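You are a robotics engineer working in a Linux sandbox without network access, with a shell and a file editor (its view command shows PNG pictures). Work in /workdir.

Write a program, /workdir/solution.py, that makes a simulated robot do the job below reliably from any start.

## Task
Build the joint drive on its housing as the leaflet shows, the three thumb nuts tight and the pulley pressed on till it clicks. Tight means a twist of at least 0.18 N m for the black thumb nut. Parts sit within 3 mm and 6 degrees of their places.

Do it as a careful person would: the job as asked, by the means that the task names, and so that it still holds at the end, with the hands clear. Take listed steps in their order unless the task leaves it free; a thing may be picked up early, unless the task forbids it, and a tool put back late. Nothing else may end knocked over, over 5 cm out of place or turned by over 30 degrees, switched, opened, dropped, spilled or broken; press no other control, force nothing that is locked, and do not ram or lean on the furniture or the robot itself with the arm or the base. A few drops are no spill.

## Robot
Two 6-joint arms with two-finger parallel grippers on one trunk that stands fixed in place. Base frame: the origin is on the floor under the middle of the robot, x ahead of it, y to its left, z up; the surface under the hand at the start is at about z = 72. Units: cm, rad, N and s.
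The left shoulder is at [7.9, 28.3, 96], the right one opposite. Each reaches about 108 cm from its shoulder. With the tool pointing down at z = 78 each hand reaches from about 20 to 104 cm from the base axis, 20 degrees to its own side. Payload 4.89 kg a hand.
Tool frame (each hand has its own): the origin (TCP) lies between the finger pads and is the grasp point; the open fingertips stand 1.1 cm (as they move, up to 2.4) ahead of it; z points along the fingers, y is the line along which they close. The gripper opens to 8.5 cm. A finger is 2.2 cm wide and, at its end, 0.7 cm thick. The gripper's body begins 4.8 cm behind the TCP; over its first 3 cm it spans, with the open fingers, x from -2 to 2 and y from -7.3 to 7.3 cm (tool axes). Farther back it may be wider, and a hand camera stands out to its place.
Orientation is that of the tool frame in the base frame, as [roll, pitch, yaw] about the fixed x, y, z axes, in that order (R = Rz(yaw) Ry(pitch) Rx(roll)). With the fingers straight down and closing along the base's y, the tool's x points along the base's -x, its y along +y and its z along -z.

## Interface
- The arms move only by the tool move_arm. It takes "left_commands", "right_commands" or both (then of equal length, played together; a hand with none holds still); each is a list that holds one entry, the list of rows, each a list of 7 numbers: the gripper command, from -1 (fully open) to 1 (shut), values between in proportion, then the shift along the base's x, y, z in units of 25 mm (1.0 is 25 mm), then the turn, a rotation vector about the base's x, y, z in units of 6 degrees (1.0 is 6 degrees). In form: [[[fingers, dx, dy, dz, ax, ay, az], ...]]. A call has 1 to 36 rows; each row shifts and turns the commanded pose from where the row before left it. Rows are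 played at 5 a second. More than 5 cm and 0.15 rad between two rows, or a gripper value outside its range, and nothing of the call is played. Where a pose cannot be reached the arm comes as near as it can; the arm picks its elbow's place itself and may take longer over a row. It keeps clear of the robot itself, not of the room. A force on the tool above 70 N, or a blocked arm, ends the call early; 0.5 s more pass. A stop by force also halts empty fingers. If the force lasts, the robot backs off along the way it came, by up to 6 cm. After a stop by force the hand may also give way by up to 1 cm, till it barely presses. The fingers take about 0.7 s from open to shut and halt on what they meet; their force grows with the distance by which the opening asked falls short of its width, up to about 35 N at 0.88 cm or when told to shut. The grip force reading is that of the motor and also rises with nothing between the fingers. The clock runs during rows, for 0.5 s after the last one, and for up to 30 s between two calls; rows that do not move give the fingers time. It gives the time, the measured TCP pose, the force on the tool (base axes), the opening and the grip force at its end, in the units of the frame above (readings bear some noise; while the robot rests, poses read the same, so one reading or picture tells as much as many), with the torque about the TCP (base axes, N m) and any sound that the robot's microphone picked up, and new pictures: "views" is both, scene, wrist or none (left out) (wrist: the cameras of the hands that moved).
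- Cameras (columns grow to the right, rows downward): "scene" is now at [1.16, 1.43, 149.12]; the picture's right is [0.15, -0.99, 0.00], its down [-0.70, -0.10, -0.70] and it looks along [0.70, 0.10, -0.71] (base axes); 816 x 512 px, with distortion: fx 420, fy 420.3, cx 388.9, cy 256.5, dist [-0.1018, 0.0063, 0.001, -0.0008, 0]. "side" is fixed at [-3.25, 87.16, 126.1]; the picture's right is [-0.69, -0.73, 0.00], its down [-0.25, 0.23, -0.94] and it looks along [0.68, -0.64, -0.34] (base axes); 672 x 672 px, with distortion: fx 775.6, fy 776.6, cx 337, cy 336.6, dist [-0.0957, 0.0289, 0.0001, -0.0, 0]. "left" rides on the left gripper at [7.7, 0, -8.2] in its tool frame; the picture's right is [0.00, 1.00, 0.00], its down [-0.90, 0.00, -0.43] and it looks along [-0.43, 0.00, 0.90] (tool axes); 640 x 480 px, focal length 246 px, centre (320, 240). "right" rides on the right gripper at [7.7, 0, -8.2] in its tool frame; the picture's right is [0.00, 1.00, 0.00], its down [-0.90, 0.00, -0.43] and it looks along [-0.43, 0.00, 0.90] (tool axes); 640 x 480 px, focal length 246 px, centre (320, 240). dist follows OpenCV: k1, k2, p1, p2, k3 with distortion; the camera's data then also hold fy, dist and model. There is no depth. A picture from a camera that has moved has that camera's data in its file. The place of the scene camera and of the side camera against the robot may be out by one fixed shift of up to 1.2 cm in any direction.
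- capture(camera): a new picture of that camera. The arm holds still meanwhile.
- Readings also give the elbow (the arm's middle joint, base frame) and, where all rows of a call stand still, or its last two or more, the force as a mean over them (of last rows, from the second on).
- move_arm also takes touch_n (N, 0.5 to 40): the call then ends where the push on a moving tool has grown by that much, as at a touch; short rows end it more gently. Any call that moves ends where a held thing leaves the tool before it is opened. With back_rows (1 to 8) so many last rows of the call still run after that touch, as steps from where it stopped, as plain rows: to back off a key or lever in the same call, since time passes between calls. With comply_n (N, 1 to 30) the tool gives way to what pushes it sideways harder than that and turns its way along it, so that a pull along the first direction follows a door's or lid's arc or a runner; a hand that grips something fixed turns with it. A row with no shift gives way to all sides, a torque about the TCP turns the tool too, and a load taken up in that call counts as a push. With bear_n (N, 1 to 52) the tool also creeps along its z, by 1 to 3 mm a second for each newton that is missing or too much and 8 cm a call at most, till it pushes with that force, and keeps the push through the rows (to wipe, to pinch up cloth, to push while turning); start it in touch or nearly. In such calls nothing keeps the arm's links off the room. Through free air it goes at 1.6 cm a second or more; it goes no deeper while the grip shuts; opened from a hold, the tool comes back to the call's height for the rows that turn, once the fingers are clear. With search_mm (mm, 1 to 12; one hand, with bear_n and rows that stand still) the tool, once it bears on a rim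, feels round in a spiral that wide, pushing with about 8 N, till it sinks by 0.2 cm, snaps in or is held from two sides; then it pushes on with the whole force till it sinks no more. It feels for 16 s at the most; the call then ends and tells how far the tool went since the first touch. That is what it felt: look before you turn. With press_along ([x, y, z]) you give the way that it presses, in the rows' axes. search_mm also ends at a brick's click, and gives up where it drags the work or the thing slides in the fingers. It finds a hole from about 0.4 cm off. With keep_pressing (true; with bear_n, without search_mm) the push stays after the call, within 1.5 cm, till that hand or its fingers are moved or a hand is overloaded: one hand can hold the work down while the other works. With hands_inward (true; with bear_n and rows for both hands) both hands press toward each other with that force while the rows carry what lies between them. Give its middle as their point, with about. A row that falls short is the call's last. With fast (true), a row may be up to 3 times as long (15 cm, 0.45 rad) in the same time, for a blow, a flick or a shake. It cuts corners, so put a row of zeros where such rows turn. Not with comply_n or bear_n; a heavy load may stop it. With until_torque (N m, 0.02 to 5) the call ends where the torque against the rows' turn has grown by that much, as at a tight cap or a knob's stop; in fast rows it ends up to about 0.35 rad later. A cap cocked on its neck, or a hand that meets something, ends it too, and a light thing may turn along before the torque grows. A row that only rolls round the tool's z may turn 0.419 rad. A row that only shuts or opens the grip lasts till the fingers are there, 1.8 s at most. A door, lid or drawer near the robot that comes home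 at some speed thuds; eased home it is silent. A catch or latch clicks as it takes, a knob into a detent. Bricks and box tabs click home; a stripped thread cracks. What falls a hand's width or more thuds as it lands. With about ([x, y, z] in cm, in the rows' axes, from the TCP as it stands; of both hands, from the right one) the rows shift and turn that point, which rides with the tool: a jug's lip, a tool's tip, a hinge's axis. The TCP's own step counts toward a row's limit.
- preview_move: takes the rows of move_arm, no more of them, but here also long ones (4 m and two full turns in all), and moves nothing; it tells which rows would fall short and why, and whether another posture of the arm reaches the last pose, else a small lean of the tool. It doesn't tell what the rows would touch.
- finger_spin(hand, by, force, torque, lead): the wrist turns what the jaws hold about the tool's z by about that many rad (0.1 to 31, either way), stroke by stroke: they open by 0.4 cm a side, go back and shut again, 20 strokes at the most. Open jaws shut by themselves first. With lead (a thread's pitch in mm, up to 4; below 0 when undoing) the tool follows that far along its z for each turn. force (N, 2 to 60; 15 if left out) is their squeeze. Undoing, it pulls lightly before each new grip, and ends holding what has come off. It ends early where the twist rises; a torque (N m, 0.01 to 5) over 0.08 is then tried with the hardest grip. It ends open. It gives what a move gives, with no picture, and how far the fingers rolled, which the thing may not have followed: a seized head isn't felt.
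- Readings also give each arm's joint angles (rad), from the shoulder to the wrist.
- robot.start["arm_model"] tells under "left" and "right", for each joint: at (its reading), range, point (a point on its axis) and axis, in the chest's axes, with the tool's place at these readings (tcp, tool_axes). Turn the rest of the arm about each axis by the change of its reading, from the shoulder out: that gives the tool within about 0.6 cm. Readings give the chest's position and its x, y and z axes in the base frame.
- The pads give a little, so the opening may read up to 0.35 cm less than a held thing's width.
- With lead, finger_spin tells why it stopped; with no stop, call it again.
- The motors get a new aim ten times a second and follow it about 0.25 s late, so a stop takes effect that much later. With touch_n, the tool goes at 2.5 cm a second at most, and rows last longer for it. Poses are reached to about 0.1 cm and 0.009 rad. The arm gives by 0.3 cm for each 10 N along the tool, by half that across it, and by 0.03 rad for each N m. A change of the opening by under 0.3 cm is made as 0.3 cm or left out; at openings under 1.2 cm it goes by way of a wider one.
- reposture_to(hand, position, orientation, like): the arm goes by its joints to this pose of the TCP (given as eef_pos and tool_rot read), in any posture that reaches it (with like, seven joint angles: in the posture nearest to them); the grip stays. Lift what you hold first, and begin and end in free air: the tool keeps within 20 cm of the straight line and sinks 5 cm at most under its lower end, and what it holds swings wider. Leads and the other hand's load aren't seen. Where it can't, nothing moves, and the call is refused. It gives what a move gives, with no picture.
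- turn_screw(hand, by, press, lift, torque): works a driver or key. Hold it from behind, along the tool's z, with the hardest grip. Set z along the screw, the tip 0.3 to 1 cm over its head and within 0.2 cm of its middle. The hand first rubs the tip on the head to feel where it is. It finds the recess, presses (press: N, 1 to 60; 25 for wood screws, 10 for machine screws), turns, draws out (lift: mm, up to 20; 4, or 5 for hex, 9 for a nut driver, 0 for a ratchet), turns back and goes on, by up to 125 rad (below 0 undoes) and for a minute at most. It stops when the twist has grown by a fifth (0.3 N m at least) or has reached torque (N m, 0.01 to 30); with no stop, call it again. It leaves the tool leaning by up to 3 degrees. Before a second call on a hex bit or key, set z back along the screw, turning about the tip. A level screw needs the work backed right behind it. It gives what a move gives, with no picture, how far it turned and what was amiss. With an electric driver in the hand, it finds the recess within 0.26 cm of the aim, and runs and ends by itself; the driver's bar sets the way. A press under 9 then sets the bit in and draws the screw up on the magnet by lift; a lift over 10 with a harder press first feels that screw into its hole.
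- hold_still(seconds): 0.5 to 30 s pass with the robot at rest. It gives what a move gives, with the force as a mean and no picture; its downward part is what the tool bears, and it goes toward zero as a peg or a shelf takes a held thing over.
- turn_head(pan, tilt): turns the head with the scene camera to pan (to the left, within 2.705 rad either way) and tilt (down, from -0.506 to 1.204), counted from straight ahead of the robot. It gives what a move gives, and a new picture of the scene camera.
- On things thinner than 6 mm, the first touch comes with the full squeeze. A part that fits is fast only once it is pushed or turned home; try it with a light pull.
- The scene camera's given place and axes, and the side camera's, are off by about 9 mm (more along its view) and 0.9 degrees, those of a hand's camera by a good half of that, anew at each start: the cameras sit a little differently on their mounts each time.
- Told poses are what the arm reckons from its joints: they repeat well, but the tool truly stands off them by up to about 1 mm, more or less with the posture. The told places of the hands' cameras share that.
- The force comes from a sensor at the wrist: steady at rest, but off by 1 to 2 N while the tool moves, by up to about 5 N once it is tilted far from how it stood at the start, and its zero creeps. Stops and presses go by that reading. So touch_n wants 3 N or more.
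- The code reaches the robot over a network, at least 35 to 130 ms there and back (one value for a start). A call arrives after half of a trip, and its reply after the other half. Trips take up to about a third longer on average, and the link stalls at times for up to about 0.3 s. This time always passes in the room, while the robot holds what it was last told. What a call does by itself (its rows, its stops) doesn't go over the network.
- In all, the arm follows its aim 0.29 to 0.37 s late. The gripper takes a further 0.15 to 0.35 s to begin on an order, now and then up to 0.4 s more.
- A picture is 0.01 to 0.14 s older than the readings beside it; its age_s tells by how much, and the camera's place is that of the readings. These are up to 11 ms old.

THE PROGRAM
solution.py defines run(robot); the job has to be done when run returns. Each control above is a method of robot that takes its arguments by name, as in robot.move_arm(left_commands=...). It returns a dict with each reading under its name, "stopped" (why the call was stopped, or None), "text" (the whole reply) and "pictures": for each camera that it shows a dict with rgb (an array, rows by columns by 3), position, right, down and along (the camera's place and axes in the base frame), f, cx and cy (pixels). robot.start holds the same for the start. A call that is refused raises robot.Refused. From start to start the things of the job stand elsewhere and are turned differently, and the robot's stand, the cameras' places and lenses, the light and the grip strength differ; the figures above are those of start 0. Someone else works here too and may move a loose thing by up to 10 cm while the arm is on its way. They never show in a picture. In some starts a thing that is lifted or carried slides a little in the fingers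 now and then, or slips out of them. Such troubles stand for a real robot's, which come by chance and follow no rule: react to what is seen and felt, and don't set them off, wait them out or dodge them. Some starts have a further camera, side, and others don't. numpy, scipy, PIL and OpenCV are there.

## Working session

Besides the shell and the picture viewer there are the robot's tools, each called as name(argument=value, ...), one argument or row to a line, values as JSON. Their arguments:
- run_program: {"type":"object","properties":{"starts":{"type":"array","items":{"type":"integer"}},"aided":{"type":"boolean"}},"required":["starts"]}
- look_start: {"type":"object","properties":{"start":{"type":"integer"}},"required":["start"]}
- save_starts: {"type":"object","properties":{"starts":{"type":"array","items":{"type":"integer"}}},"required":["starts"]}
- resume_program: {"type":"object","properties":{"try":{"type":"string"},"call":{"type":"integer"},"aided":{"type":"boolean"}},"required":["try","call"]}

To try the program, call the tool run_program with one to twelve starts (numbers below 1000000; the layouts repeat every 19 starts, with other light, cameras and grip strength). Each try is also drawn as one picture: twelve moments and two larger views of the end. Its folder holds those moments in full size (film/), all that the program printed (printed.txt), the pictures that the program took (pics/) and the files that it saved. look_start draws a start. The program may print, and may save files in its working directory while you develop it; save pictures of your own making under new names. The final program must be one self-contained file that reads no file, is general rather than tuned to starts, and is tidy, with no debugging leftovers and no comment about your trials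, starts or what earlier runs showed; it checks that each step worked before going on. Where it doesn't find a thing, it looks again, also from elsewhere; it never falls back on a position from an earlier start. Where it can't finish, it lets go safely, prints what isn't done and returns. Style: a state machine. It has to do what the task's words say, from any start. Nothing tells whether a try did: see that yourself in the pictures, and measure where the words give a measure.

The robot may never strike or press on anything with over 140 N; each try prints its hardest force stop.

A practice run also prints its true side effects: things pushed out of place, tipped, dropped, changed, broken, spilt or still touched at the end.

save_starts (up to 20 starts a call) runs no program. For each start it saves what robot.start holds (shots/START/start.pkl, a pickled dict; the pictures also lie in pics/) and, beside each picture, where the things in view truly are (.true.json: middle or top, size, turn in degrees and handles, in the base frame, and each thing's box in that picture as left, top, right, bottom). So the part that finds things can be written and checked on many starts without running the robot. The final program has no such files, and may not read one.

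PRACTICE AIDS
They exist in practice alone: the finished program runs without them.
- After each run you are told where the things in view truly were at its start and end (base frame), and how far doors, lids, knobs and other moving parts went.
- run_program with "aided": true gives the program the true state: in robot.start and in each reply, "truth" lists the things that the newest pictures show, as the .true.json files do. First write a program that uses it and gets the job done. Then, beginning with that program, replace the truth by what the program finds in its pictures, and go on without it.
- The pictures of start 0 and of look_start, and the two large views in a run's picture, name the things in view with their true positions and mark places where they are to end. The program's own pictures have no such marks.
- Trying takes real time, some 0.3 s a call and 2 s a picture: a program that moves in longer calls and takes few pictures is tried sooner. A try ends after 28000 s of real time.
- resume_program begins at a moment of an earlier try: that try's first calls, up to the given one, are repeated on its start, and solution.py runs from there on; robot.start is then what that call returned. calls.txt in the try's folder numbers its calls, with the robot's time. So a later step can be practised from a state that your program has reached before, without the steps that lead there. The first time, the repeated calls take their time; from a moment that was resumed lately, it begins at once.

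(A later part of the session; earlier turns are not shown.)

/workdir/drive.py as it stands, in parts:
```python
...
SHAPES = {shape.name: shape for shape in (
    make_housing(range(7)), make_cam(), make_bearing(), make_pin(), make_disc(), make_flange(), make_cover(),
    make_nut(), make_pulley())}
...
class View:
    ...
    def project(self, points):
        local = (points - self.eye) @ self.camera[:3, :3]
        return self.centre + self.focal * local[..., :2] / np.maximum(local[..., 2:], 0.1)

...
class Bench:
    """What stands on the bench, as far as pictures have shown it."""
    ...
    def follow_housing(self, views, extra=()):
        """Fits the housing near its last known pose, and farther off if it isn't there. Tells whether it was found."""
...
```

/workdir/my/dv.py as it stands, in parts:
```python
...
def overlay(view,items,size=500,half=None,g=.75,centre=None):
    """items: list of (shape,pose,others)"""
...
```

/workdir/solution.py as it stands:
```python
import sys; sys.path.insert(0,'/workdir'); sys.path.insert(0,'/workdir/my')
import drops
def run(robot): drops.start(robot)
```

run_program(
  starts=[1,2,6,7,9,10,13,14,15,16,17,18],
  aided=true,
)

```text
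start 1: the program ran to its end; ended at 1362 s after 626 calls; force stops 0; side effects: none; picture: runs/030_start1/film.png
truly, at the start (base frame, cm): drive housing middle [76.9, -1.6, 76.6], turned 38.0 degrees; brass cam middle [83.3, -34.8, 72.5], turned -82.0 degrees; ball bearing middle [86.8, -26.1, 72.5], turned -133.0 degrees; orange lobed disc middle [68.1, -24.7, 73.1], turned -106.0 degrees; steel pin middle [57.3, -14.4, 73.2], turned 21.0 degrees; steel pin middle [90.4, 5.1, 73.2], turned 107.0 degrees; steel pin middle [88.7, -7.8, 73.2], turned 138.0 degrees; steel pin middle [73.5, -12.4, 73.2], turned -82.0 degrees; steel pin middle [64.6, -7.1, 73.2], turned 102.0 degrees; steel pin middle [72.2, 20.2, 73.2], turned 92.0 degrees; steel pin middle [71.9, -17.9, 73.2], turned -143.0 degrees; blue output flange middle [63.6, -37.2, 74.1], turned 178.0 degrees; white cover middle [84.5, 21.8, 72.9], turned 29.0 degrees; black thumb nut middle [55.2, -30.7, 73.0], turned -104.0 degrees; black thumb nut middle [59.3, -44.1, 73.0], turned 80.0 degrees; black thumb nut middle [88.9, -20.1, 73.0], turned -12.0 degrees
truly, at the end (base frame, cm): drive housing middle [76.8, -1.7, 76.6], turned 38.0 degrees; brass cam middle [77.5, -2.2, 78.0], turned 38.0 degrees; ball bearing middle [77.5, -2.1, 78.0], turned 168.0 degrees; orange lobed disc middle [68.1, -24.7, 73.1], turned -106.0 degrees; steel pin middle [77.3, 1.7, 77.9], turned 19.0 degrees; steel pin middle [81.1, -3.3, 77.9], turned -177.0 degrees; steel pin middle [79.0, -5.9, 77.9], turned 139.0 degrees; steel pin middle [80.4, 0.1, 77.9], turned 82.0 degrees; steel pin middle [73.4, -3.2, 77.9], turned 113.0 degrees; steel pin middle [79.2, -4.6, 78.0], turned 75.0 degrees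; steel pin middle [88.0, -19.4, 72.5], turned -57.0 degrees; blue output flange middle [63.6, -37.2, 74.1], turned 178.0 degrees; white cover middle [84.5, 21.8, 72.9], turned 29.0 degrees; black thumb nut middle [55.2, -30.7, 73.0], turned -104.0 degrees; black thumb nut middle [59.3, -44.1, 73.0], turned 80.0 degrees; black thumb nut middle [89.0, -20.4, 73.0], turned -11.0 degrees
e.time()-s.t0>MAXREAL: raise RuntimeError('dev limit')
                                                 ^^^^^^^^^^^^^^^^^^^^^^^^^^^^^^^
RuntimeError: dev limit

t 1361.8 real 1503 calls 626 | e pin on the drive can't be taken | setback: the pin on the drive can't be taken | setback: the pin on the drive can't be taken | setback: no pin was found that can be taken | setback: not found: pin | setback: the pin isn't between the fingers | setback: the pin on the drive can't be taken | setback: the pin isn't between the fingers | setback: the pin on the drive can't be taken | setback: no pin was found that can be taken | setback: not found: pin | setback: the pin isn't between the fingers

start 2: the program ran to its end; ended at 1093 s after 603 calls; force stops 0; side effects: none; picture: runs/030_start2/film.png
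truly, at the start (base frame, cm): drive housing middle [74.6, -10.5, 76.6], turned 94.0 degrees; brass cam middle [68.1, -38.0, 72.5], turned -112.0 degrees; ball bearing middle [64.8, 4.4, 72.5], turned -78.0 degrees; orange lobed disc middle [89.6, 3.6, 73.1], turned -44.0 degrees; steel pin middle [76.5, 7.6, 73.2], turned -86.0 degrees; steel pin middle [76.8, 33.1, 73.2], turned 7.0 degrees; steel pin middle [58.3, -3.0, 73.2], turned 135.0 degrees; steel pin middle [82.1, 8.1, 73.2], turned -136.0 degrees; steel pin middle [71.6, 30.3, 73.2], turned -126.0 degrees; steel pin middle [74.8, 11.1, 73.2], turned 127.0 degrees; steel pin middle [79.9, 3.9, 73.2], turned -27.0 degrees; blue output flange middle [90.1, -30.4, 74.1], turned 60.0 degrees; white cover middle [84.6, 24.9, 72.9], turned 85.0 degrees; black thumb nut middle [69.9, -21.6, 73.0], turned 142.0 degrees; black thumb nut middle [84.6, -21.4, 73.0], turned 118.0 degrees; black thumb nut middle [59.4, -20.4, 73.0], turned -24.0 degrees
truly, at the end (base frame, cm): drive housing middle [78.9, -9.5, 76.6], turned 103.0 degrees; brass cam middle [79.5, -9.1, 78.0], turned 98.0 degrees; ball bearing middle [79.5, -9.0, 78.0], turned -57.0 degrees; orange lobed disc middle [79.6, -9.0, 78.6], turned 44.0 degrees; steel pin middle [82.0, -6.3, 77.9], turned -111.0 degrees; steel pin middle [78.7, -5.5, 77.9], turned 24.0 degrees; steel pin middle [82.1, -12.5, 77.9], turned 136.0 degrees; steel pin middle [76.0, -11.1, 77.9], turned -137.0 degrees; steel pin middle [78.7, -13.3, 77.9], turned -134.0 degrees; steel pin middle [76.0, -7.7, 77.9], turned 136.0 degrees; steel pin middle [83.6, -9.4, 77.9], turned -21.0 degrees; blue output flange middle [90.1, -30.4, 74.1], turned 60.0 degrees; white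 cover middle [84.6, 24.9, 72.9], turned 85.0 degrees; black thumb nut middle [69.9, -21.6, 73.0], turned 142.0 degrees; black thumb nut middle [84.6, -21.4, 73.0], turned 118.0 degrees; black thumb nut middle [59.4, -20.4, 73.0], turned -24.0 degrees
                                                                                                                                        ^^^^^^^^^^^^
drops.Done

t 1092.5 real 1135 calls 603 | setback: the bearing met something before it stood | setback: the bearing met something before it stood | setback: the bearing met something before it stood | setback: the disc isn't between the fingers | setback: not found: disc | setback: the disc isn't between the fingers | setback: the disc isn't between the fingers | setback: the disc isn't between the fingers | setback: the disc isn't between the fingers | setback: not found: disc | disc mounted: it fell into its seat

start 6: the program ran to its end; ended at 993 s after 480 calls; force stops 0; side effects: none; picture: runs/030_start6/film.png
truly, at the start (base frame, cm): drive housing middle [82.6, -15.3, 76.6], turned -45.0 degrees; brass cam middle [80.9, 10.8, 72.5], turned -95.0 degrees; ball bearing middle [65.5, 4.8, 72.5], turned 22.0 degrees; orange lobed disc middle [94.0, -34.1, 73.1], turned -117.0 degrees; steel pin middle [87.3, 11.2, 73.2], turned 61.0 degrees; steel pin middle [76.8, 5.0, 73.2], turned -121.0 degrees; steel pin middle [74.2, 33.9, 73.2], turned 138.0 degrees; steel pin middle [82.7, 5.2, 73.2], turned 147.0 degrees; steel pin middle [61.9, 21.4, 73.2], turned -146.0 degrees; steel pin middle [61.0, -4.2, 73.2], turned -16.0 degrees; steel pin middle [74.3, 8.1, 73.2], turned 72.0 degrees; blue output flange middle [67.2, -36.2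, 74.1], turned 174.0 degrees; white cover middle [84.3, 26.7, 72.9], turned 127.0 degrees; black thumb nut middle [70.9, -27.0, 73.0], turned 92.0 degrees; black thumb nut middle [68.2, -18.5, 73.0], turned -4.0 degrees; black thumb nut middle [77.6, -40.9, 73.0], turned -114.0 degrees
truly, at the end (base frame, cm): drive housing middle [77.7, -9.8, 76.6], turned -60.0 degrees; brass cam middle [77.3, -10.5, 78.0], turned -53.0 degrees; ball bearing middle [77.3, -10.5, 78.0], turned -51.0 degrees; orange lobed disc middle [94.0, -34.1, 73.1], turned -117.0 degrees; steel pin middle [74.7, -11.7, 78.0], turned 125.0 degrees; steel pin middle [80.7, -1.7, 72.5], turned -124.0 degrees; steel pin middle [76.8, -6.2, 77.9], turned 132.0 degrees; steel pin middle [81.0, -10.8, 77.9], turned 56.0 degrees; steel pin middle [75.6, -13.9, 77.9], turned 179.0 degrees; steel pin middle [73.7, -8.0, 77.9], turned -8.0 degrees; steel pin middle [73.3, -11.4, 77.9], turned 41.0 degrees; blue output flange middle [67.2, -36.2, 74.1], turned 174.0 degrees; white cover middle [84.3, 26.7, 72.9], turned 127.0 degrees; black thumb nut middle [70.9, -27.0, 73.0], turned 92.0 degrees; black thumb nut middle [68.2, -18.5, 73.0], turned -4.0 degrees; black thumb nut middle [77.6, -40.9, 73.0], turned -114.0 degrees
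                                                                                                                                        ^^^^^^^^^^^^
drops.Done

t 992.7 real 1081 calls 480 |  mounted: it fell into its seat | setback: the pin on the drive can't be taken | setback: the pin on the drive can't be taken | setback: no pin was found that can be taken | setback: not found: pin | setback: the pin isn't between the fingers | setback: the pin isn't between the fingers | setback: the pin on the drive can't be taken | setback: the pin on the drive can't be taken | setback: no pin was found that can be taken | setback: not found: pin | setback: the pin on the drive can't be taken

start 7: the program ran to its end; ended at 371 s after 196 calls; force stops 0; side effects: none; picture: runs/030_start7/film.png
truly, at the start (base frame, cm): drive housing middle [76.7, 4.3, 76.6], turned -84.0 degrees; brass cam middle [65.5, -9.7, 72.5], turned -137.0 degrees; ball bearing middle [67.7, -15.3, 72.5], turned -14.0 degrees; orange lobed disc middle [87.5, -29.5, 73.1], turned -134.0 degrees; steel pin middle [75.2, 42.7, 73.2], turned -69.0 degrees; steel pin middle [61.7, 20.7, 73.2], turned 140.0 degrees; steel pin middle [64.0, 12.3, 73.2], turned 147.0 degrees; steel pin middle [61.8, -13.3, 73.2], turned 38.0 degrees; steel pin middle [70.5, 14.2, 73.2], turned 145.0 degrees; steel pin middle [73.8, 14.4, 73.2], turned -170.0 degrees; steel pin middle [75.1, -12.3, 73.2], turned 35.0 degrees; blue output flange middle [62.3, 0.8, 74.1], turned 70.0 degrees; white cover middle [84.3, 31.8, 72.9], turned 167.0 degrees; black thumb nut middle [86.4, 4.0, 73.0], turned 4.0 degrees; black thumb nut middle [95.6, -16.2, 73.0], turned 143.0 degrees; black thumb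 nut middle [90.6, 18.6, 73.0], turned -179.0 degrees
truly, at the end (base frame, cm): drive housing middle [77.0, 4.7, 76.6], turned -84.0 degrees; brass cam middle [88.6, 24.3, 73.0], turned -128.0 degrees; ball bearing middle [67.7, -15.3, 72.5], turned -14.0 degrees; orange lobed disc middle [87.5, -29.5, 73.1], turned -134.0 degrees; steel pin middle [75.2, 42.7, 73.2], turned -69.0 degrees; steel pin middle [61.7, 20.7, 73.2], turned 140.0 degrees; steel pin middle [64.0, 12.3, 73.2], turned 147.0 degrees; steel pin middle [61.8, -13.3, 73.2], turned 38.0 degrees; steel pin middle [70.5, 14.2, 73.2], turned 145.0 degrees; steel pin middle [73.8, 14.4, 73.2], turned -170.0 degrees; steel pin middle [75.1, -12.3, 73.2], turned 35.0 degrees; blue output flange middle [62.3, 0.8, 74.1], turned 70.0 degrees; white cover middle [84.3, 31.8, 72.9], turned 167.0 degrees; black thumb nut middle [86.4, 4.0, 73.0], turned 4.0 degrees; black thumb nut middle [95.6, -16.2, 73.0], turned 143.0 degrees; black thumb nut middle [90.6, 18.6, 73.0], turned -179.0 degrees
 state = state()
  File "/workdir/devrun.py", line 49, in g
    return fn(self)
  File "/workdir/my/drops.py", line 43, in mysearch
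    raise Done()
drops.Done

t 370.7 real 450 calls 196 | setback: the cam slipped out of the fingers | setback: the cam isn't where it was | setback: not found: cam

start 9: the program ran to its end; ended at 1544 s after 787 calls; force stops 0; side effects: none; picture: runs/030_start9/film.png
truly, at the start (base frame, cm): drive housing middle [76.1, 7.8, 76.6], turned -46.0 degrees; brass cam middle [68.8, -5.6, 72.5], turned -166.0 degrees; ball bearing middle [82.6, -23.6, 72.5], turned 144.0 degrees; orange lobed disc middle [93.9, -5.4, 73.1], turned -128.0 degrees; steel pin middle [72.9, 21.0, 73.2], turned 56.0 degrees; steel pin middle [59.8, 5.3, 73.2], turned 62.0 degrees; steel pin middle [62.1, 12.8, 73.2], turned 57.0 degrees; steel pin middle [59.4, 21.6, 73.2], turned 120.0 degrees; steel pin middle [64.6, 6.1, 73.2], turned 157.0 degrees; steel pin middle [88.2, 11.5, 73.2], turned -20.0 degrees; steel pin middle [98.0, 4.6, 73.2], turned 81.0 degrees; blue output flange middle [77.4, -14.9, 74.1], turned -88.0 degrees; white cover middle [87.6, 25.1, 72.9], turned 97.0 degrees; black thumb nut middle [74.1, -24.5, 73.0], turned -63.0 degrees; black thumb nut middle [80.8, -5.2, 73.0], turned -176.0 degrees; black thumb nut middle [63.0, -16.7, 73.0], turned 41.0 degrees
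truly, at the end (base frame, cm): drive housing middle [76.1, 7.8, 76.6], turned -46.0 degrees; brass cam middle [75.8, 7.1, 78.0], turned -41.0 degrees; ball bearing middle [75.8, 7.1, 78.0], turned 162.0 degrees; orange lobed disc middle [93.9, -5.4, 73.1], turned -128.0 degrees; steel pin middle [74.3, 11.1, 77.9], turned -38.0 degrees; steel pin middle [63.6, 0.8, 73.2], turned -93.0 degrees; steel pin middle [74.8, 5.2, 78.0], turned 57.0 degrees; steel pin middle [78.4, 5.0, 78.0], turned 57.0 degrees; steel pin middle [73.4, 12.2, 72.5], turned -137.0 degrees; steel pin middle [88.2, 11.5, 73.2], turned -20.0 degrees; steel pin middle [98.0, 4.6, 73.2], turned 81.0 degrees; blue output flange middle [77.4, -14.9, 74.1], turned -88.0 degrees; white cover middle [87.6, 25.1, 72.9], turned 97.0 degrees; black thumb nut middle [74.1, -24.5, 73.0], turned -63.0 degrees; black thumb nut middle [80.8, -5.2, 73.0], turned -176.0 degrees; black thumb nut middle [63.0, -16.7, 73.0], turned 41.0 degrees
e.time()-s.t0>MAXREAL: raise RuntimeError('dev limit')
                                                 ^^^^^^^^^^^^^^^^^^^^^^^^^^^^^^^
RuntimeError: dev limit

t 1543.4 real 1501 calls 787 |  drive can't be taken | setback: the pin on the drive can't be taken | pin mounted: it fell into its seat | setback: not found: pin | setback: not found: pin | setback: the pin isn't between the fingers | setback: the pin isn't between the fingers | setback: the pin on the drive can't be taken | setback: the pin isn't between the fingers | setback: not found: pin | setback: the pin isn't between the fingers | setback: the pin isn't between the fingers | setback: the pin isn't between the fingers

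start 10: the program ran to its end; ended at 1457 s after 723 calls; force stops 0; side effects: none; picture: runs/030_start10/film.png
truly, at the start (base frame, cm): drive housing middle [64.9, -6.1, 76.6], turned 31.0 degrees; brass cam middle [90.6, -22.2, 72.5], turned -102.0 degrees; ball bearing middle [97.1, -46.2, 72.5], turned -49.0 degrees; orange lobed disc middle [98.5, -31.7, 73.1], turned 170.0 degrees; steel pin middle [75.7, 1.0, 73.2], turned 110.0 degrees; steel pin middle [86.2, -5.8, 73.2], turned -63.0 degrees; steel pin middle [95.3, -7.1, 73.2], turned -75.0 degrees; steel pin middle [85.9, 4.4, 73.2], turned 58.0 degrees; steel pin middle [68.8, -16.8, 73.2], turned -27.0 degrees; steel pin middle [77.0, -7.8, 73.2], turned -160.0 degrees; steel pin middle [73.1, 22.5, 73.2], turned -133.0 degrees; blue output flange middle [68.7, -36.4, 74.1], turned -20.0 degrees; white cover middle [88.0, 19.6, 72.9], turned -163.0 degrees; black thumb nut middle [81.7, -23.3, 73.0], turned -112.0 degrees; black thumb nut middle [82.3, -18.4, 73.0], turned 164.0 degrees; black thumb nut middle [91.1, -15.1, 73.0], turned 125.0 degrees
truly, at the end (base frame, cm): drive housing middle [65.0, -6.1, 76.6], turned 31.0 degrees; brass cam middle [65.7, -6.6, 78.0], turned 33.0 degrees; ball bearing middle [65.7, -6.5, 78.0], turned -15.0 degrees; orange lobed disc middle [98.5, -31.7, 73.1], turned 170.0 degrees; steel pin middle [66.6, -10.6, 77.9], turned 113.0 degrees; steel pin middle [61.4, -7.1, 77.9], turned -59.0 degrees; steel pin middle [63.2, -10.1, 77.9], turned -21.0 degrees; steel pin middle [68.8, -4.7, 77.9], turned 53.0 degrees; steel pin middle [69.1, -8.2, 77.9], turned -44.0 degrees; steel pin middle [68.0, -21.0, 73.2], turned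 -79.0 degrees; steel pin middle [66.0, -2.7, 77.9], turned -69.0 degrees; blue output flange middle [68.7, -36.4, 74.1], turned -20.0 degrees; white cover middle [88.0, 19.6, 72.9], turned -163.0 degrees; black thumb nut middle [81.7, -23.3, 73.0], turned -112.0 degrees; black thumb nut middle [76.4, -10.9, 73.0], turned 148.0 degrees; black thumb nut middle [91.1, -15.1, 73.0], turned 125.0 degrees
e.time()-s.t0>MAXREAL: raise RuntimeError('dev limit')
                                                 ^^^^^^^^^^^^^^^^^^^^^^^^^^^^^^^
RuntimeError: dev limit

t 1456.9 real 1501 calls 723 |  | setback: the pin isn't between the fingers | setback: the pin isn't between the fingers | setback: the pin on the drive can't be taken | setback: the pin on the drive can't be taken | setback: the pin isn't between the fingers | setback: not found: pin | setback: the pin on the drive can't be taken | setback: the pin on the drive can't be taken | setback: the pin on the drive can't be taken | setback: not found: pin | setback: not found: pin | setback: not found: pin | setback: not found: pin

start 13: the program ran to its end; ended at 671 s after 361 calls; force stops 0; side effects: none; picture: runs/030_start13/film.png
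truly, at the start (base frame, cm): drive housing middle [77.9, 7.6, 76.6], turned -96.0 degrees; brass cam middle [66.6, 23.5, 72.5], turned 148.0 degrees; ball bearing middle [87.4, -5.1, 72.5], turned -83.0 degrees; orange lobed disc middle [77.6, -5.3, 73.1], turned 31.0 degrees; steel pin middle [87.0, 9.1, 73.2], turned 59.0 degrees; steel pin middle [68.4, 18.8, 73.2], turned 9.0 degrees; steel pin middle [62.6, 20.0, 73.2], turned -58.0 degrees; steel pin middle [65.7, 38.8, 73.2], turned -29.0 degrees; steel pin middle [60.5, 8.5, 73.2], turned -19.0 degrees; steel pin middle [64.8, 12.3, 73.2], turned -89.0 degrees; steel pin middle [91.0, 37.9, 73.2], turned 25.0 degrees; blue output flange middle [88.2, -21.2, 74.1], turned -22.0 degrees; white cover middle [87.4, 25.4, 72.9], turned 117.0 degrees; black thumb nut middle [75.8, 18.0, 73.0], turned -72.0 degrees; black thumb nut middle [71.9, -27.9, 73.0], turned 75.0 degrees; black thumb nut middle [65.5, -27.3, 73.0], turned -120.0 degrees
truly, at the end (base frame, cm): drive housing middle [77.9, 7.6, 76.6], turned -96.0 degrees; brass cam middle [77.1, 7.3, 78.0], turned -92.0 degrees; ball bearing middle [77.1, 7.3, 78.0], turned -78.0 degrees; orange lobed disc middle [77.1, 7.4, 78.6], turned -35.0 degrees; steel pin middle [79.2, 11.0, 77.9], turned 54.0 degrees; steel pin middle [73.7, 5.4, 77.9], turned 89.0 degrees; steel pin middle [75.7, 11.4, 77.9], turned -160.0 degrees; steel pin middle [81.1, 8.1, 77.9], turned -75.0 degrees; steel pin middle [73.3, 8.9, 77.9], turned -16.0 degrees; steel pin middle [76.7, 3.6, 77.9], turned -86.0 degrees; steel pin middle [80.0, 4.9, 77.9], turned 7.0 degrees; blue output flange middle [77.1, 7.6, 80.6], turned 24.0 degrees; white cover middle [76.3, 6.5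, 80.6], turned 145.0 degrees; black thumb nut middle [75.8, 18.0, 73.0], turned -72.0 degrees; black thumb nut middle [71.9, -27.9, 73.0], turned 75.0 degrees; black thumb nut middle [65.5, -27.3, 73.0], turned -120.0 degrees
                                                                                                                                        ^^^^^^^^^^^^
drops.Done

t 670.6 real 779 calls 361 | setback: the pin isn't where it was | setback: not found: pin | disc mounted: it fell into its seat | cover mounted: it fell into its seat

start 14: the program ran to its end; ended at 869 s after 457 calls; force stops 0; side effects: none; picture: runs/030_start14/film.png
truly, at the start (base frame, cm): drive housing middle [82.4, -1.2, 76.6], turned 90.0 degrees; brass cam middle [92.8, -24.7, 72.5], turned 169.0 degrees; ball bearing middle [71.8, -24.6, 72.5], turned 110.0 degrees; orange lobed disc middle [97.8, -15.5, 73.1], turned 84.0 degrees; steel pin middle [74.2, -8.7, 73.2], turned 82.0 degrees; steel pin middle [86.8, -14.7, 73.2], turned 90.0 degrees; steel pin middle [70.5, 8.8, 73.2], turned 63.0 degrees; steel pin middle [82.6, 36.2, 73.2], turned -91.0 degrees; steel pin middle [72.0, 0.1, 73.2], turned -152.0 degrees; steel pin middle [63.9, 12.7, 73.2], turned 6.0 degrees; steel pin middle [66.1, 8.7, 73.2], turned -63.0 degrees; blue output flange middle [87.3, -33.5, 74.1], turned 157.0 degrees; white cover middle [90.7, 15.2, 72.9], turned -167.0 degrees; black thumb nut middle [79.1, -13.0, 73.0], turned -39.0 degrees; black thumb nut middle [66.4, -24.7, 73.0], turned -139.0 degrees; black thumb nut middle [68.1, -5.6, 73.0], turned -36.0 degrees
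truly, at the end (base frame, cm): drive housing middle [78.7, -8.3, 76.6], turned 112.0 degrees; brass cam middle [79.3, -7.8, 78.0], turned 109.0 degrees; ball bearing middle [79.3, -7.7, 78.0], turned 140.0 degrees; orange lobed disc middle [79.4, -8.5, 79.4], turned 85.0 degrees; steel pin middle [79.1, -12.0, 77.9], turned 78.0 degrees; steel pin middle [75.5, -6.9, 77.9], turned 100.0 degrees; steel pin middle [77.9, -4.3, 77.9], turned 100.0 degrees; steel pin middle [81.3, -4.6, 77.9], turned -147.0 degrees; steel pin middle [83.3, -7.4, 77.9], turned 168.0 degrees; steel pin middle [76.1, -10.3, 77.9], turned -35.0 degrees; steel pin middle [82.3, -10.7, 77.9], turned -146.0 degrees; blue output flange middle [87.3, -33.5, 74.1], turned 157.0 degrees; white cover middle [90.7, 15.2, 72.9], turned -167.0 degrees; black thumb nut middle [79.1, -13.0, 73.0], turned -39.0 degrees; black thumb nut middle [66.4, -24.7, 73.0], turned -139.0 degrees; black thumb nut middle [68.1, -5.6, 73.0], turned -36.0 degrees
t 869.1 real 991 calls 457 | ped out of the fingers | setback: the disc isn't between the fingers | setback: not found: disc | setback: the disc isn't between the fingers | setback: the disc isn't between the fingers | setback: the disc isn't between the fingers | setback: the disc isn't between the fingers | setback: the disc isn't between the fingers | setback: the disc isn't between the fingers | setback: the disc isn't between the fingers | not done: mounting disc, flange, cover, nut, nut, nut, pulley; tightening 3 nuts

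start 15: the program ran to its end; ended at 717 s after 369 calls; force stops 0; side effects: none; picture: runs/030_start15/film.png
truly, at the start (base frame, cm): drive housing middle [73.6, -4.7, 76.6], turned -65.0 degrees; brass cam middle [58.9, 7.5, 72.5], turned -49.0 degrees; ball bearing middle [86.8, -22.8, 72.5], turned -177.0 degrees; orange lobed disc middle [55.8, -31.5, 73.1], turned -178.0 degrees; steel pin middle [84.7, -1.5, 73.2], turned -172.0 degrees; steel pin middle [84.5, 3.0, 73.2], turned 60.0 degrees; steel pin middle [64.4, 10.0, 73.2], turned -3.0 degrees; steel pin middle [70.0, 6.8, 73.2], turned -177.0 degrees; steel pin middle [59.4, 12.7, 73.2], turned 174.0 degrees; steel pin middle [88.3, -6.2, 73.2], turned 25.0 degrees; steel pin middle [59.8, -1.0, 73.2], turned -78.0 degrees; blue output flange middle [75.2, -35.6, 74.1], turned -25.0 degrees; white cover middle [79.7, 19.0, 72.9], turned -110.0 degrees; black thumb nut middle [88.8, -0.5, 73.0], turned 165.0 degrees; black thumb nut middle [70.1, -17.1, 73.0], turned -125.0 degrees; black thumb nut middle [85.9, -17.4, 73.0], turned 73.0 degrees
truly, at the end (base frame, cm): 
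 state = state()
  File "/workdir/devrun.py", line 49, in g
    return fn(self)
  File "/workdir/my/drops.py", line 43, in mysearch
    raise Done()
drops.Done

t 717.3 real 784 calls 369 | setback: the cover on the drive can't be taken | setback: no cover was found that can be taken | setback: the cover isn't between the fingers | setback: the cover isn't where it was

start 16: the program ran to its end; ended at 565 s after 308 calls; force stops 0; side effects: none; picture: runs/030_start16/film.png
truly, at the start (base frame, cm): drive housing middle [80.8, -1.4, 76.6], turned 63.0 degrees; brass cam middle [72.1, -16.9, 72.5], turned -180.0 degrees; ball bearing middle [67.2, 3.2, 72.5], turned 162.0 degrees; orange lobed disc middle [81.5, -25.8, 73.1], turned -157.0 degrees; steel pin middle [79.3, -15.2, 73.2], turned -152.0 degrees; steel pin middle [66.0, -1.6, 73.2], turned 59.0 degrees; steel pin middle [70.7, -4.9, 73.2], turned 77.0 degrees; steel pin middle [72.5, 9.7, 73.2], turned -135.0 degrees; steel pin middle [59.8, 6.7, 73.2], turned 52.0 degrees; steel pin middle [78.4, 18.5, 73.2], turned 4.0 degrees; blue output flange middle [74.1, -38.2, 74.1], turned -59.0 degrees; white cover middle [91.1, 23.2, 72.9], turned -94.0 degrees; black thumb nut middle [84.4, -34.7, 73.0], turned -169.0 degrees; black thumb nut middle [84.4, -14.6, 73.0], turned -19.0 degrees; black thumb nut middle [62.0, -13.3, 73.0], turned -42.0 degrees; red pulley middle [65.1, -28.9, 72.8], turned -149.0 degrees
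truly, at the end (base frame, cm): drive housing middle [76.4, 1.9, 76.6], turned 67.0 degrees; brass cam middle [77.2, 1.8, 78.0], turned 62.0 degrees; ball bearing middle [77.2, 1.8, 78.0], turned 110.0 degrees; orange lobed disc middle [77.2, 1.8, 78.6], turned -172.0 degrees; steel pin middle [77.2, -2.4, 77.9], turned 42.0 degrees; steel pin middle [75.1, 5.1, 77.9], turned -138.0 degrees; steel pin middle [80.9, 2.6, 77.9], turned 86.0 degrees; steel pin middle [78.6, 5.2, 77.9], turned 63.0 degrees; steel pin middle [80.3, -0.8, 77.9], turned -112.0 degrees; steel pin middle [73.1, 2.2, 77.9], turned 18.0 degrees; steel pin middle [74.1, -1.1, 77.9], turned -4.0 degrees; blue output flange middle [77.0, 1.5, 80.6], turned -51.0 degrees; white cover middle [79.7, 5.2, 79.9], turned -26.0 degrees; black thumb nut middle [84.4, -34.7, 73.0], turned -169.0 degrees; black thumb nut middle [84.4, -14.6, 73.0], turned -19.0 degrees; black thumb nut middle [62.0, -13.3, 73.0], turned -42.0 degrees
 state = state()
  File "/workdir/devrun.py", line 49, in g
    return fn(self)
  File "/workdir/my/drops.py", line 43, in mysearch
    raise Done()
drops.Done

t 564.9 real 656 calls 308 | setback: not found: cover | setback: not found: cover

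start 17: the program ran to its end; ended at 911 s after 482 calls; force stops 0; side effects: none; picture: runs/030_start17/film.png
truly, at the start (base frame, cm): drive housing middle [77.1, 5.8, 76.6], turned -15.0 degrees; brass cam middle [89.5, -13.9, 72.5], turned 92.0 degrees; ball bearing middle [91.7, -5.5, 72.5], turned 179.0 degrees; orange lobed disc middle [89.2, -29.0, 73.1], turned 178.0 degrees; steel pin middle [62.8, 26.9, 73.2], turned 3.0 degrees; steel pin middle [66.6, 19.0, 73.2], turned 12.0 degrees; steel pin middle [62.4, 16.9, 73.2], turned -37.0 degrees; steel pin middle [79.7, 25.2, 73.2], turned 117.0 degrees; steel pin middle [78.5, 16.4, 73.2], turned -86.0 degrees; steel pin middle [63.9, 31.2, 73.2], turned -131.0 degrees; steel pin middle [59.9, 11.6, 73.2], turned -107.0 degrees; blue output flange middle [82.2, -6.7, 74.1], turned 4.0 degrees; white cover middle [88.2, 31.9, 72.9], turned 94.0 degrees; black thumb nut middle [84.5, 18.8, 73.0], turned -55.0 degrees; black thumb nut middle [91.4, 14.6, 73.0], turned 166.0 degrees; black thumb nut middle [66.7, -5.9, 73.0], turned 79.0 degrees
truly, at the end (base frame, cm): drive housing middle [76.3, 7.1, 76.6], turned -14.0 degrees; brass cam middle [76.4, 6.3, 78.0], turned -11.0 degrees; ball bearing middle [76.4, 6.3, 78.0], turned -155.0 degrees; orange lobed disc middle [76.4, 6.4, 78.6], turned -134.0 degrees; steel pin middle [72.2, 5.5, 77.9], turned 27.0 degrees; steel pin middle [77.8, 2.7, 77.9], turned 15.0 degrees; steel pin middle [80.0, 5.4, 77.9], turned -88.0 degrees; steel pin middle [73.0, 8.9, 77.9], turned 109.0 degrees; steel pin middle [74.3, 2.8, 77.9], turned -70.0 degrees; steel pin middle [79.2, 8.8, 77.9], turned -138.0 degrees; steel pin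 middle [76.1, 10.4, 77.9], turned -47.0 degrees; blue output flange middle [76.1, 6.4, 80.6], turned -14.0 degrees; white cover middle [74.8, 5.9, 80.6], turned 106.0 degrees; black thumb nut middle [68.0, 18.1, 73.0], turned -69.0 degrees; black thumb nut middle [91.4, 14.6, 73.0], turned 166.0 degrees; black thumb nut middle [63.3, -4.9, 73.2], turned 158.0 degrees
                                                                                                                                        ^^^^^^^^^^^^
drops.Done

t 911.1 real 987 calls 482 | setback: the disc has slid in the fingers | setback: something near the disc has moved

start 18: the program ran to its end; ended at 333 s after 187 calls; force stops 0; side effects: none; picture: runs/030_start18/film.png
truly, at the start (base frame, cm): drive housing middle [79.9, 5.0, 76.6], turned -90.0 degrees; brass cam middle [63.5, 8.8, 72.5], turned 162.0 degrees; ball bearing middle [95.7, -9.3, 72.5], turned 53.0 degrees; orange lobed disc middle [81.3, -9.4, 73.1], turned 40.0 degrees; steel pin middle [77.7, 21.5, 73.2], turned -61.0 degrees; steel pin middle [63.2, 17.1, 73.2], turned -34.0 degrees; steel pin middle [79.7, 13.6, 73.2], turned -104.0 degrees; steel pin middle [70.7, 35.4, 73.2], turned -164.0 degrees; steel pin middle [69.3, 10.9, 73.2], turned -156.0 degrees; steel pin middle [90.2, 2.0, 73.2], turned 87.0 degrees; steel pin middle [62.5, 2.4, 73.2], turned -17.0 degrees; blue output flange middle [85.8, -21.3, 74.1], turned -74.0 degrees; white cover middle [87.8, 27.6, 72.9], turned 44.0 degrees; black thumb nut middle [76.3, -25.5, 73.0], turned -123.0 degrees; black thumb nut middle [60.1, -11.6, 73.0], turned 73.0 degrees; black thumb nut middle [94.8, -25.3, 73.0], turned -96.0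 degrees
truly, at the end (base frame, cm): drive housing middle [79.4, 5.5, 76.6], turned -85.0 degrees; brass cam middle [78.7, 5.1, 78.0], turned -83.0 degrees; ball bearing middle [77.3, -8.2, 73.1], turned -40.0 degrees; orange lobed disc middle [81.5, -9.5, 73.1], turned 40.0 degrees; steel pin middle [77.7, 21.5, 73.2], turned -61.0 degrees; steel pin middle [63.2, 17.1, 73.2], turned -34.0 degrees; steel pin middle [79.7, 13.6, 73.2], turned -104.0 degrees; steel pin middle [70.7, 35.4, 73.2], turned -164.0 degrees; steel pin middle [69.3, 10.9, 73.2], turned -156.0 degrees; steel pin middle [90.2, 2.0, 73.2], turned 87.0 degrees; steel pin middle [62.5, 2.4, 73.2], turned -17.0 degrees; blue output flange middle [85.8, -21.3, 74.1], turned -74.0 degrees; white cover middle [87.8, 27.6, 72.9], turned 44.0 degrees; black thumb nut middle [76.3, -25.5, 73.0], turned -123.0 degrees; black thumb nut middle [60.1, -11.6, 73.0], turned 73.0 degrees; black thumb nut middle [94.8, -25.3, 73.0], turned -96.0 degrees
 state = state()
  File "/workdir/devrun.py", line 49, in g
    return fn(self)
  File "/workdir/my/drops.py", line 43, in mysearch
    raise Done()
drops.Done

t 333.3 real 434 calls 187 | setback: the cam didn't go in | setback: the cam has slid in the fingers | setback: the bearing slipped out of the fingers | setback: not found: bearing
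```

```bash
cd /workdir && cp my/final_029.py solution.py; for s in 2 7 13 14 15 16 17 18; do echo "=== $s"; grep -E "^DROP|^TRUTH|> fallen|left the tool|PRINT" runs/030_start$s/log.txt | grep -v "PRINT pin mounted" | sed -E 's/^  (#[0-9]+) t[0-9.]+ (.) n[0-9]+ +(\[[^]]*\]).*stopped in (row [0-9]+).*/\1 \2 \3 SLIP \4/; s/PRINT setback: /! /; s/ +/ /g' | cut -c1-130 | uniq | head -48; done
```

```text
=== 2
DROP cam [0. 0. 0. 0. 0.]
TRUTH cam [76.7, -7.4, 78.0] rel [ 3. -1.6 5.9] tilt 180 z [77.5, 78.5] -> pick
DROP cam [0. 0. 0. 0. 0.]
TRUTH cam [75.3, -10.0, 78.8] rel [ 0.5 -0. 6.7] tilt 158 z [78.0, 79.7] -> pick
DROP cam [-0.33 -0.24 0. 0.17 0. ]
TRUTH cam [73.0, -10.1, 78.0] rel [0.5 2.3 5.9] tilt 0 z [77.5, 78.5] -> pick
PRINT cam mounted
DROP bearing [0. 0. 0. 0. 0.]
TRUTH bearing [75.4, -10.1, 78.6] rel [ 0.4 -0.1 6.5] tilt 19 z [77.5, 79.8] -> pick
! the bearing met something before it stood
DROP bearing [0. 0. 0. 0. 0.]
TRUTH bearing [75.3, -9.8, 78.7] rel [ 0.8 -0. 6.6] tilt 30 z [77.3, 80.0] -> pick
! the bearing met something before it stood
DROP bearing [0. 0. 0. 0. 0.]
TRUTH bearing [75.5, -10.1, 78.6] rel [ 0.4 -0.2 6.5] tilt 28 z [77.4, 79.9] -> pick
! the bearing met something before it stood
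PRINT bearing mounted
DROP disc [ 0.88 1.21 0. -0.05 0. ]
TRUTH disc [75.9, -9.6, 79.9] rel [ 0.9 -0.7 7.9] tilt 8 z [78.3, 81.5] -> pick
! the disc isn't between the fingers
! not found: disc
TRUTH disc [76.6, -11.2, 79.4] rel [-0.3 -0.5 7.4] tilt 13 z [77.2, 81.6] -> pick
! the disc isn't between the fingers
TRUTH disc [78.4, -10.3, 79.4] rel [ 0. -0.6 7.3] tilt 13 z [77.3, 81.5] -> pick
! the disc isn't between the fingers
TRUTH disc [80.2, -9.7, 79.4] rel [-0.1 -0.5 7.4] tilt 13 z [77.3, 81.5] -> pick
! the disc isn't between the fingers
TRUTH disc [82.2, -8.7, 80.2] rel [ 0.5 -2.7 8.1] tilt 1 z [79.0, 81.5] -> pick
DROP disc [-0.79 -0.87 0. 0.08 0. ]
TRUTH disc [79.1, -10.2, 80.0] rel [-0.3 0.7 7.9] tilt 9 z [78.2, 81.8] -> pick
#561 l [79.16, -10.15, 82.57] SLIP row 1
! the disc isn't between the fingers
! not found: disc
PRINT disc mounted: it fell into its seat
TRUTH disc [79.6, -9.0, 78.6] rel [ 0.4 -0.1 6.5] tilt 0 z [77.5, 79.7] -> choose
=== 7
DROP cam [ 0.36 -2.23 0. -0.13 0. ]
TRUTH cam [76.7, 2.6, 78.0] rel [1.6 0.5 6. ] tilt 0 z [77.5, 78.5] -> pick
#66 l [75.73, 3.58, 84.65] SLIP row 7
! the cam slipped out of the fingers
DROP cam [2.21 0.07 0. 0.2 0. ]
TRUTH cam [78.3, 4.4, 78.0] rel [0.4 2. 6. ] tilt 0 z [77.5, 78.5] -> pick
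DROP cam [-0.42 1.21 0. 0.05 0. ]
! the cam isn't where it was
! not found: cam
=== 13
PRINT cam mounted
PRINT bearing mounted
! the pin isn't where it was
! not found: pin
DROP disc [ 0.81 -2.01 0. 0.01 0. ]
TRUTH disc [78.0, 4.9, 80.2] rel [2.6 1.2 8.2] tilt 2 z [79.0, 81.4] -> pick
DROP disc [0. 0. 0. 0. 0.]
PRINT disc mounted: it fell into its seat
TRUTH disc [77.1, 7.4, 78.6] rel [0.2 0. 6.6] tilt 0 z [77.5, 79.7] -> choose
DROP flange [ 1.61 0.03 0. -0.08 0. ]
TRUTH flange [78.6, 7.5, 81.8] rel [-0. 1.5 9.7] tilt 0 z [79.7, 83.9] -> pick
DROP flange [ 0.33 -0.79 0. -0.04 0. ]
TRUTH flange [77.4, 6.8, 81.8] rel [0.8 0.4 9.7] tilt 0 z [79.7, 83.9] -> pick
DROP flange [-1.75 1.13 0. -0.06 0. ]
TRUTH flange [74.9, 9.0, 81.8] rel [-1.2 -2.3 9.7] tilt 12 z [78.7, 84.8] -> pick
PRINT flange mounted
DROP cover [0. 0. 0. 0. 0.]
PRINT cover mounted: it fell into its seat
TRUTH cover [76.3, 6.5, 80.6] rel [ 1.2 -0.7 8.6] tilt 0 z [79.8, 81.5] -> choose
=== 14
#41 l [79.09, 4.87, 84.72] SLIP row 4
! the housing slipped out of the fingers
PRINT cam mounted
PRINT bearing mounted
DROP disc [-0.3 -0.99 0. -0.44 0. ]
TRUTH disc [78.5, 5.6, 79.4] rel [-0.4 0.1 7.3] tilt 13 z [77.3, 81.5] -> pick
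! the disc isn't between the fingers
! not found: disc
TRUTH disc [79.3, 3.8, 79.4] rel [-0.4 0. 7.3] tilt 13 z [77.3, 81.6] -> pick
! the disc isn't between the fingers
TRUTH disc [80.0, 2.0, 79.4] rel [-0.4 0. 7.3] tilt 13 z [77.2, 81.6] -> pick
#312 l [80.36, 2.09, 82.33] SLIP row 1
! the disc isn't between the fingers
TRUTH disc [79.0, 0.4, 79.4] rel [-0.4 0.3 7.3] tilt 14 z [77.4, 81.4] -> pick
! the disc isn't between the fingers
TRUTH disc [79.9, -1.8, 79.4] rel [-0.7 -0. 7.4] tilt 13 z [77.3, 81.6] -> pick
#368 l [80.19, -1.78, 82.21] SLIP row 1
! the disc isn't between the fingers
TRUTH disc [78.8, -3.3, 79.4] rel [-0.3 0.2 7.3] tilt 14 z [77.5, 81.3] -> pick
! the disc isn't between the fingers
TRUTH disc [79.5, -5.0, 79.4] rel [-0.4 -0. 7.3] tilt 13 z [77.3, 81.5] -> pick
#424 l [79.66, -5.01, 82.11] SLIP row 1
! the disc isn't between the fingers
TRUTH disc [78.5, -6.7, 79.4] rel [-0.3 0.3 7.3] tilt 14 z [77.5, 81.3] -> pick
! the disc isn't between the fingers
PRINT not done: mounting disc, flange, cover, nut, nut, nut, pulley; tightening 3 nuts
=== 15
PRINT cam mounted
PRINT bearing mounted
PRINT disc mounted
DROP flange [-1.16 1.72 0. -0.14 0. ]
TRUTH flange [71.5, -3.3, 81.8] rel [-2.2 -0.5 9.6] tilt 1 z [79.7, 84.0] -> pick
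DROP flange [-0.1 -0.53 0. 0.12 0. ]
TRUTH flange [73.3, -5.1, 81.3] rel [0.2 0.3 9.1] tilt 2 z [79.1, 83.5] -> pick
PRINT flange mounted
DROP cover [ 0.48 -2.4 0. 0.31 0. ]
DROP cover [2.35 0.27 0. 0.03 0. ]
! the cover on the drive can't be taken
! no cover was found that can be taken
! the cover isn't between the fingers
! the cover isn't where it was
=== 16
PRINT cam mounted
PRINT bearing mounted
PRINT disc mounted
PRINT flange mounted
DROP cover [0.99 0.66 0. 0.15 0. ]
TRUTH cover [79.7, 5.2, 79.9] rel [ 4.4 -1. 7.9] tilt 40 z [74.5, 85.2] -> choose
! not found: cover
TRUTH cover [79.7, 5.2, 79.9] rel [ 4.3 -1. 7.7] tilt 40 z [74.5, 85.2] -> choose
=== 17
PRINT cam mounted
PRINT bearing mounted
! the disc has slid in the fingers
! something near the disc has moved
PRINT disc mounted
PRINT flange mounted
PRINT cover mounted
DROP nut [ 1.13 0.26 0. -0.19 0. ]
DROP nut [ 0.16 -0.21 0. -0.13 0. ]
DROP nut [0. 0. 0. 0. 0.]
TRUTH nut [78.4, 10.6, 82.0] rel [ 0.1 5.7 10. ] tilt 0 z [81.0, 83.0] -> pick
DROP pulley [ 0.39 -0.01 0. 0.28 0. ]
DROP pulley [0. 0. 0. 0. 0.]
DROP pulley [1.6 0.07 0. 0.1 0. ]
=== 18
! the cam didn't go in
! the cam has slid in the fingers
PRINT cam mounted
#122 r [78.07, 3.78, 84.74] SLIP row 6
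! the bearing slipped out of the fingers
! not found: bearing
```

```bash
cd /workdir && for s in 1 6 9 10; do echo "=== $s"; python3 - $s <<'EOF'
import sys,re
seen=set()
for l in open(f'/workdir/runs/030_start{sys.argv[1]}/log.txt'):
    if l.startswith('DROP'): print(l.strip()[:60])
    elif l.startswith('TRUTH'):
        k=re.sub(r'\s+',' ',l.split('rel')[1].split('z [')[0]); k2=re.sub(r'\s+',' ',l.split('rel')[0])
        if k2 not in seen: print('  ',k2,k,l.split('->')[1].strip())
        seen.add(k2)
    elif 'fell into' in l or 'left the tool' in l: print(l.strip()[:60])
EOF
done; grep -A22 "DROP pulley" runs/030_start17/log.txt | grep -E "DROP|==|> (top|held|pulley)|PRINT" | cut -c1-110
```

```text
=== 1
DROP cam [ 1.47  1.88  0.   -0.2   0.  ]
   TRUTH cam [78.0, -0.2, 78.0]   [1.7 1.2 5.9] tilt 0  pick
DROP cam [ 0.55 -1.04  0.    0.09  0.  ]
   TRUTH cam [80.8, -5.0, 78.0]   [ 0.9 -4.3 5.9] tilt 180  pick
DROP cam [ 0.01 -0.26  0.    0.08  0.  ]
   TRUTH cam [79.0, -3.3, 78.0]   [ 0.5 -1.9 5.9] tilt 0  pick
DROP bearing [-0.66  1.9   0.    0.09  0.  ]
   TRUTH bearing [76.9, 0.0, 78.5]   [0.9 2. 6.4] tilt 23  pick
DROP bearing [0. 0. 0. 0. 0.]
PRINT bearing mounted: it fell into its seat
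   TRUTH bearing [77.6, -2.0, 78.0]   [0.2 0. 6. ] tilt 0  choose
DROP pin [-0.51  1.41  0.    0.    0.  ]
   TRUTH pin [78.6, -4.3, 78.7]   [-0.4 -2.4 6.7] tilt 0  pick
   TRUTH pin [78.6, -4.4, 78.7]   [-0.5 -2.5 6.7] tilt 0  pick
DROP pin [ 3.08  0.14  0.   -0.28  0.  ]
   TRUTH pin [79.5, -4.6, 78.0]   [ 0.1 -3.2 5.8] tilt 90  choose
DROP pin [0. 0. 0. 0. 0.]
   TRUTH pin [77.7, -6.4, 78.0]   [-2.4 -3.5 5.9] tilt 90  choose
   TRUTH pin [79.3, -4.6, 78.0]   [ 0.1 -3. 6. ] tilt 90  pick
   TRUTH pin [79.2, -4.6, 78.0]   [ 0.1 -3. 5.9] tilt 90  choose
=== 6
DROP bearing [-0.67  0.73  0.   -0.02  0.  ]
   TRUTH bearing [76.6, -9.9, 78.7]   [-0.6 -0.2 6.6] tilt 30  pick
DROP bearing [-0.41 -0.87  0.    0.22  0.  ]
   TRUTH bearing [76.4, -13.6, 78.0]   [ 2.6 -2.3 6.1] tilt 180  pick
DROP bearing [0. 0. 0. 0. 0.]
PRINT bearing mounted: it fell into its seat
   TRUTH bearing [77.2, -10.4, 78.0]   [0.2 0. 6.1] tilt 180  choose
DROP pin [ 0.3  -2.59  0.   -0.13  0.  ]
DROP pin [0. 0. 0. 0. 0.]
PRINT pin mounted: it fell into its seat
DROP pin [0. 0. 0. 0. 0.]
PRINT pin mounted: it fell into its seat
DROP pin [-0.04  0.39  0.    0.21  0.  ]
   TRUTH pin [74.7, -18.2, 72.5]   [ 5.7 -6. 0.6] tilt 90  choose
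DROP pin [ 0.08  2.39  0.   -0.24  0.  ]
   TRUTH pin [74.7, -11.7, 78.0]   [ 0.1 -2.8 6.1] tilt 90  choose
=== 9
#41 t87.5 l n19  [70.45, -2.61, 79.1] yaw -139.4 F [0.2, -0.
DROP pin [ 0.44 -2.54  0.    0.1   0.  ]
   TRUTH pin [73.4, 12.2, 72.5]   [-5. 1.9 0.5] tilt 90  pick
DROP pin [ 1.45 -2.07  0.   -0.06  0.  ]
   TRUTH pin [76.0, 9.6, 78.4]   [-1.4 1.9 6.4] tilt 59  choose
DROP pin [ 1.17 -2.98  0.    0.38  0.  ]
   TRUTH pin [75.5, 8.0, 79.7]   [-0.6 0.4 7.7] tilt 0  pick
   TRUTH pin [75.6, 8.1, 79.7]   [-0.6 0.6 7.6] tilt 0  choose
DROP pin [ 0.62 -2.82  0.   -0.08  0.  ]
   TRUTH pin [74.1, 8.6, 78.7]   [-2. -0.1 6.6] tilt 0  pick
DROP pin [0. 0. 0. 0. 0.]
PRINT pin mounted: it fell into its seat
DROP pin [ 1.64  2.81  0.   -0.01  0.  ]
   TRUTH pin [78.4, 5.0, 78.0]   [3.6 0.5 6. ] tilt 90  pick
DROP pin [ 1.85  0.4   0.   -0.18  0.  ]
   TRUTH pin [74.0, 5.7, 78.7]   [ 0.1 -2.2 6.6] tilt 0  pick
   TRUTH pin [74.8, 5.2, 78.0]   [ 1. -2. 6.] tilt 90  pick
=== 10
DROP pin [-0.42  1.49  0.    0.04  0.  ]
   TRUTH pin [66.6, -9.1, 78.0]   [-0.1 -2.8 6. ] tilt 90  pick
   TRUTH pin [66.7, -9.1, 78.0]   [-0. -2.8 6. ] tilt 90  pick
DROP pin [0. 0. 0. 0. 0.]
   TRUTH pin [66.5, -8.4, 78.0]   [ 0.1 -2.1 5.9] tilt 90  choose
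DROP pin [-1.75  3.1   0.   -0.07  0.  ]
   TRUTH pin [64.6, -8.6, 78.4]   [-1.6 -1.3 6.3] tilt 120  pick
   TRUTH pin [65.2, -8.8, 78.0]   [-1.2 -1.8 6. ] tilt 90  pick
   TRUTH pin [65.3, -8.8, 78.0]   [-1.1 -1.8 5.9] tilt 90  choose
DROP pin [-0.9   2.12  0.   -0.15  0.  ]
   TRUTH pin [62.4, -9.8, 78.0]   [-4.1 -1.1 5.9] tilt 90  choose
DROP pin [0. 0. 0. 0. 0.]
DROP pin [-0.58  2.53  0.   -0.15  0.  ]
DROP pin [-1.51  1.02  0.   -0.28  0.  ]
   TRUTH pin [65.1, -9.6, 78.7]   [-1.7 -2.4 6.6] tilt 0  choose
   TRUTH pin [64.7, -8.9, 78.7]   [-1.7 -1.6 6.7] tilt 0  pick
DROP pulley [ 0.39 -0.01  0.    0.28  0.  ]
== search_drive (after call 379) real 813 at 19:01 pulley
== survey (after call 385) real 823 at 19:01 pulley
DROP pulley [0. 0. 0. 0. 0.]
== search_drive (after call 411) real 865 at 19:02 pulley
== pick (after call 417) real 876 at 19:02 pulley
    > held pulley [-0.03  0.    2.47] -0.06 -0.04 2.47 y-149.9 0.51
== set_down (after call 421) real 885 at 19:02 pulley
DROP pulley [1.6  0.07 0.   0.1  0.  ]
== search_drive (after call 436) real 911 at 19:03 pulley
== survey (after call 442) real 922 at 19:03 pulley
```

```bash
cd /workdir && cat > my/t25.py <<'EOF'
from dv import *
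from PIL import Image
def groups(run):
    fs=sorted(glob.glob(f'runs/{run}/*_search_drive_*.vw'))
    return [fs[i:i+3] for i in range(0,len(fs)-2,3)]
def bench_of(V):
    m=V[0].meta; b=Bench(); b.level=m['level']; b.housing=m['H']; b.built=[(SHAPES[n],p) for n,p in m['built']]
    b.follow_housing(V); return b
def crop(v,b,size=260,half=None,z=6):
    c=v.project(b.housing[:3,3]+[0,0,z]); return overlay(v,[],size,half or 7.5*v.focal/np.linalg.norm(v.eye-b.housing[:3,3]-[0,0,z]),centre=c,g=.6)
if __name__=='__main__':
    for run in sys.argv[1:]:
        print(run,[os.path.basename(g[0])[:4]+os.path.basename(g[0])[17:-3] for g in groups(run)])
EOF
python3 my/t25.py 030_start{1,2,6,7,9,10,13,14,15,16,17,18}
```

```text
030_start1 ['0047_cam', '0072_cam', '0097_cam', '0135_bearing', '0179_bearing', '0195_pin', '0238_pin', '0264_pin', '0292_pin', '0318_pin', '0334_pin', '0349_pin', '0450_pin', '0478_pin', '0501_pin', '0529_pin', '0593_pin', '0621_pin']
030_start2 ['0046_cam', '0070_cam', '0095_cam', '0132_bearing', '0176_bearing', '0220_bearing', '0400_disc', '0445_disc', '0473_disc', '0501_disc', '0529_disc', '0554_disc', '0599_disc']
030_start6 ['0109_bearing', '0154_bearing', '0178_bearing', '0194_pin', '0209_pin', '0224_pin', '0240_pin', '0256_pin', '0322_pin', '0350_pin', '0378_pin', '0401_pin', '0465_pin']
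030_start7 ['0046_cam', '0108_cam', '0133_cam', '0192_cam']
030_start9 ['0101_pin', '0146_pin', '0184_pin', '0200_pin', '0245_pin', '0273_pin', '0296_pin', '0324_pin', '0352_pin', '0380_pin', '0396_pin', '0441_pin', '0464_pin', '0490_pin', '0547_pin', '0575_pin', '0603_pin', '0642_pin', '0667_pin', '0712_pin', '0740_pin', '0768_pin']
030_start10 ['0092_pin', '0137_pin', '0165_pin', '0180_pin', '0196_pin', '0241_pin', '0269_pin', '0297_pin', '0324_pin', '0350_pin', '0395_pin', '0422_pin', '0449_pin', '0535_pin', '0627_pin']
030_start13 ['0129_pin', '0228_disc', '0252_disc', '0269_flange', '0294_flange', '0319_flange', '0357_cover']
030_start14 ['0232_disc', '0277_disc', '0305_disc', '0333_disc', '0361_disc', '0389_disc', '0417_disc', '0445_disc']
030_start15 ['0177_flange', '0202_flange', '0241_cover', '0274_cover', '0342_cover', '0365_cover']
030_start16 ['0247_cover', '0304_cover']
030_start17 ['0269_nut', '0313_nut', '0356_nut', '0381_pulley', '0413_pulley', '0438_pulley']
030_start18 ['0160_bearing', '0183_bearing']
```

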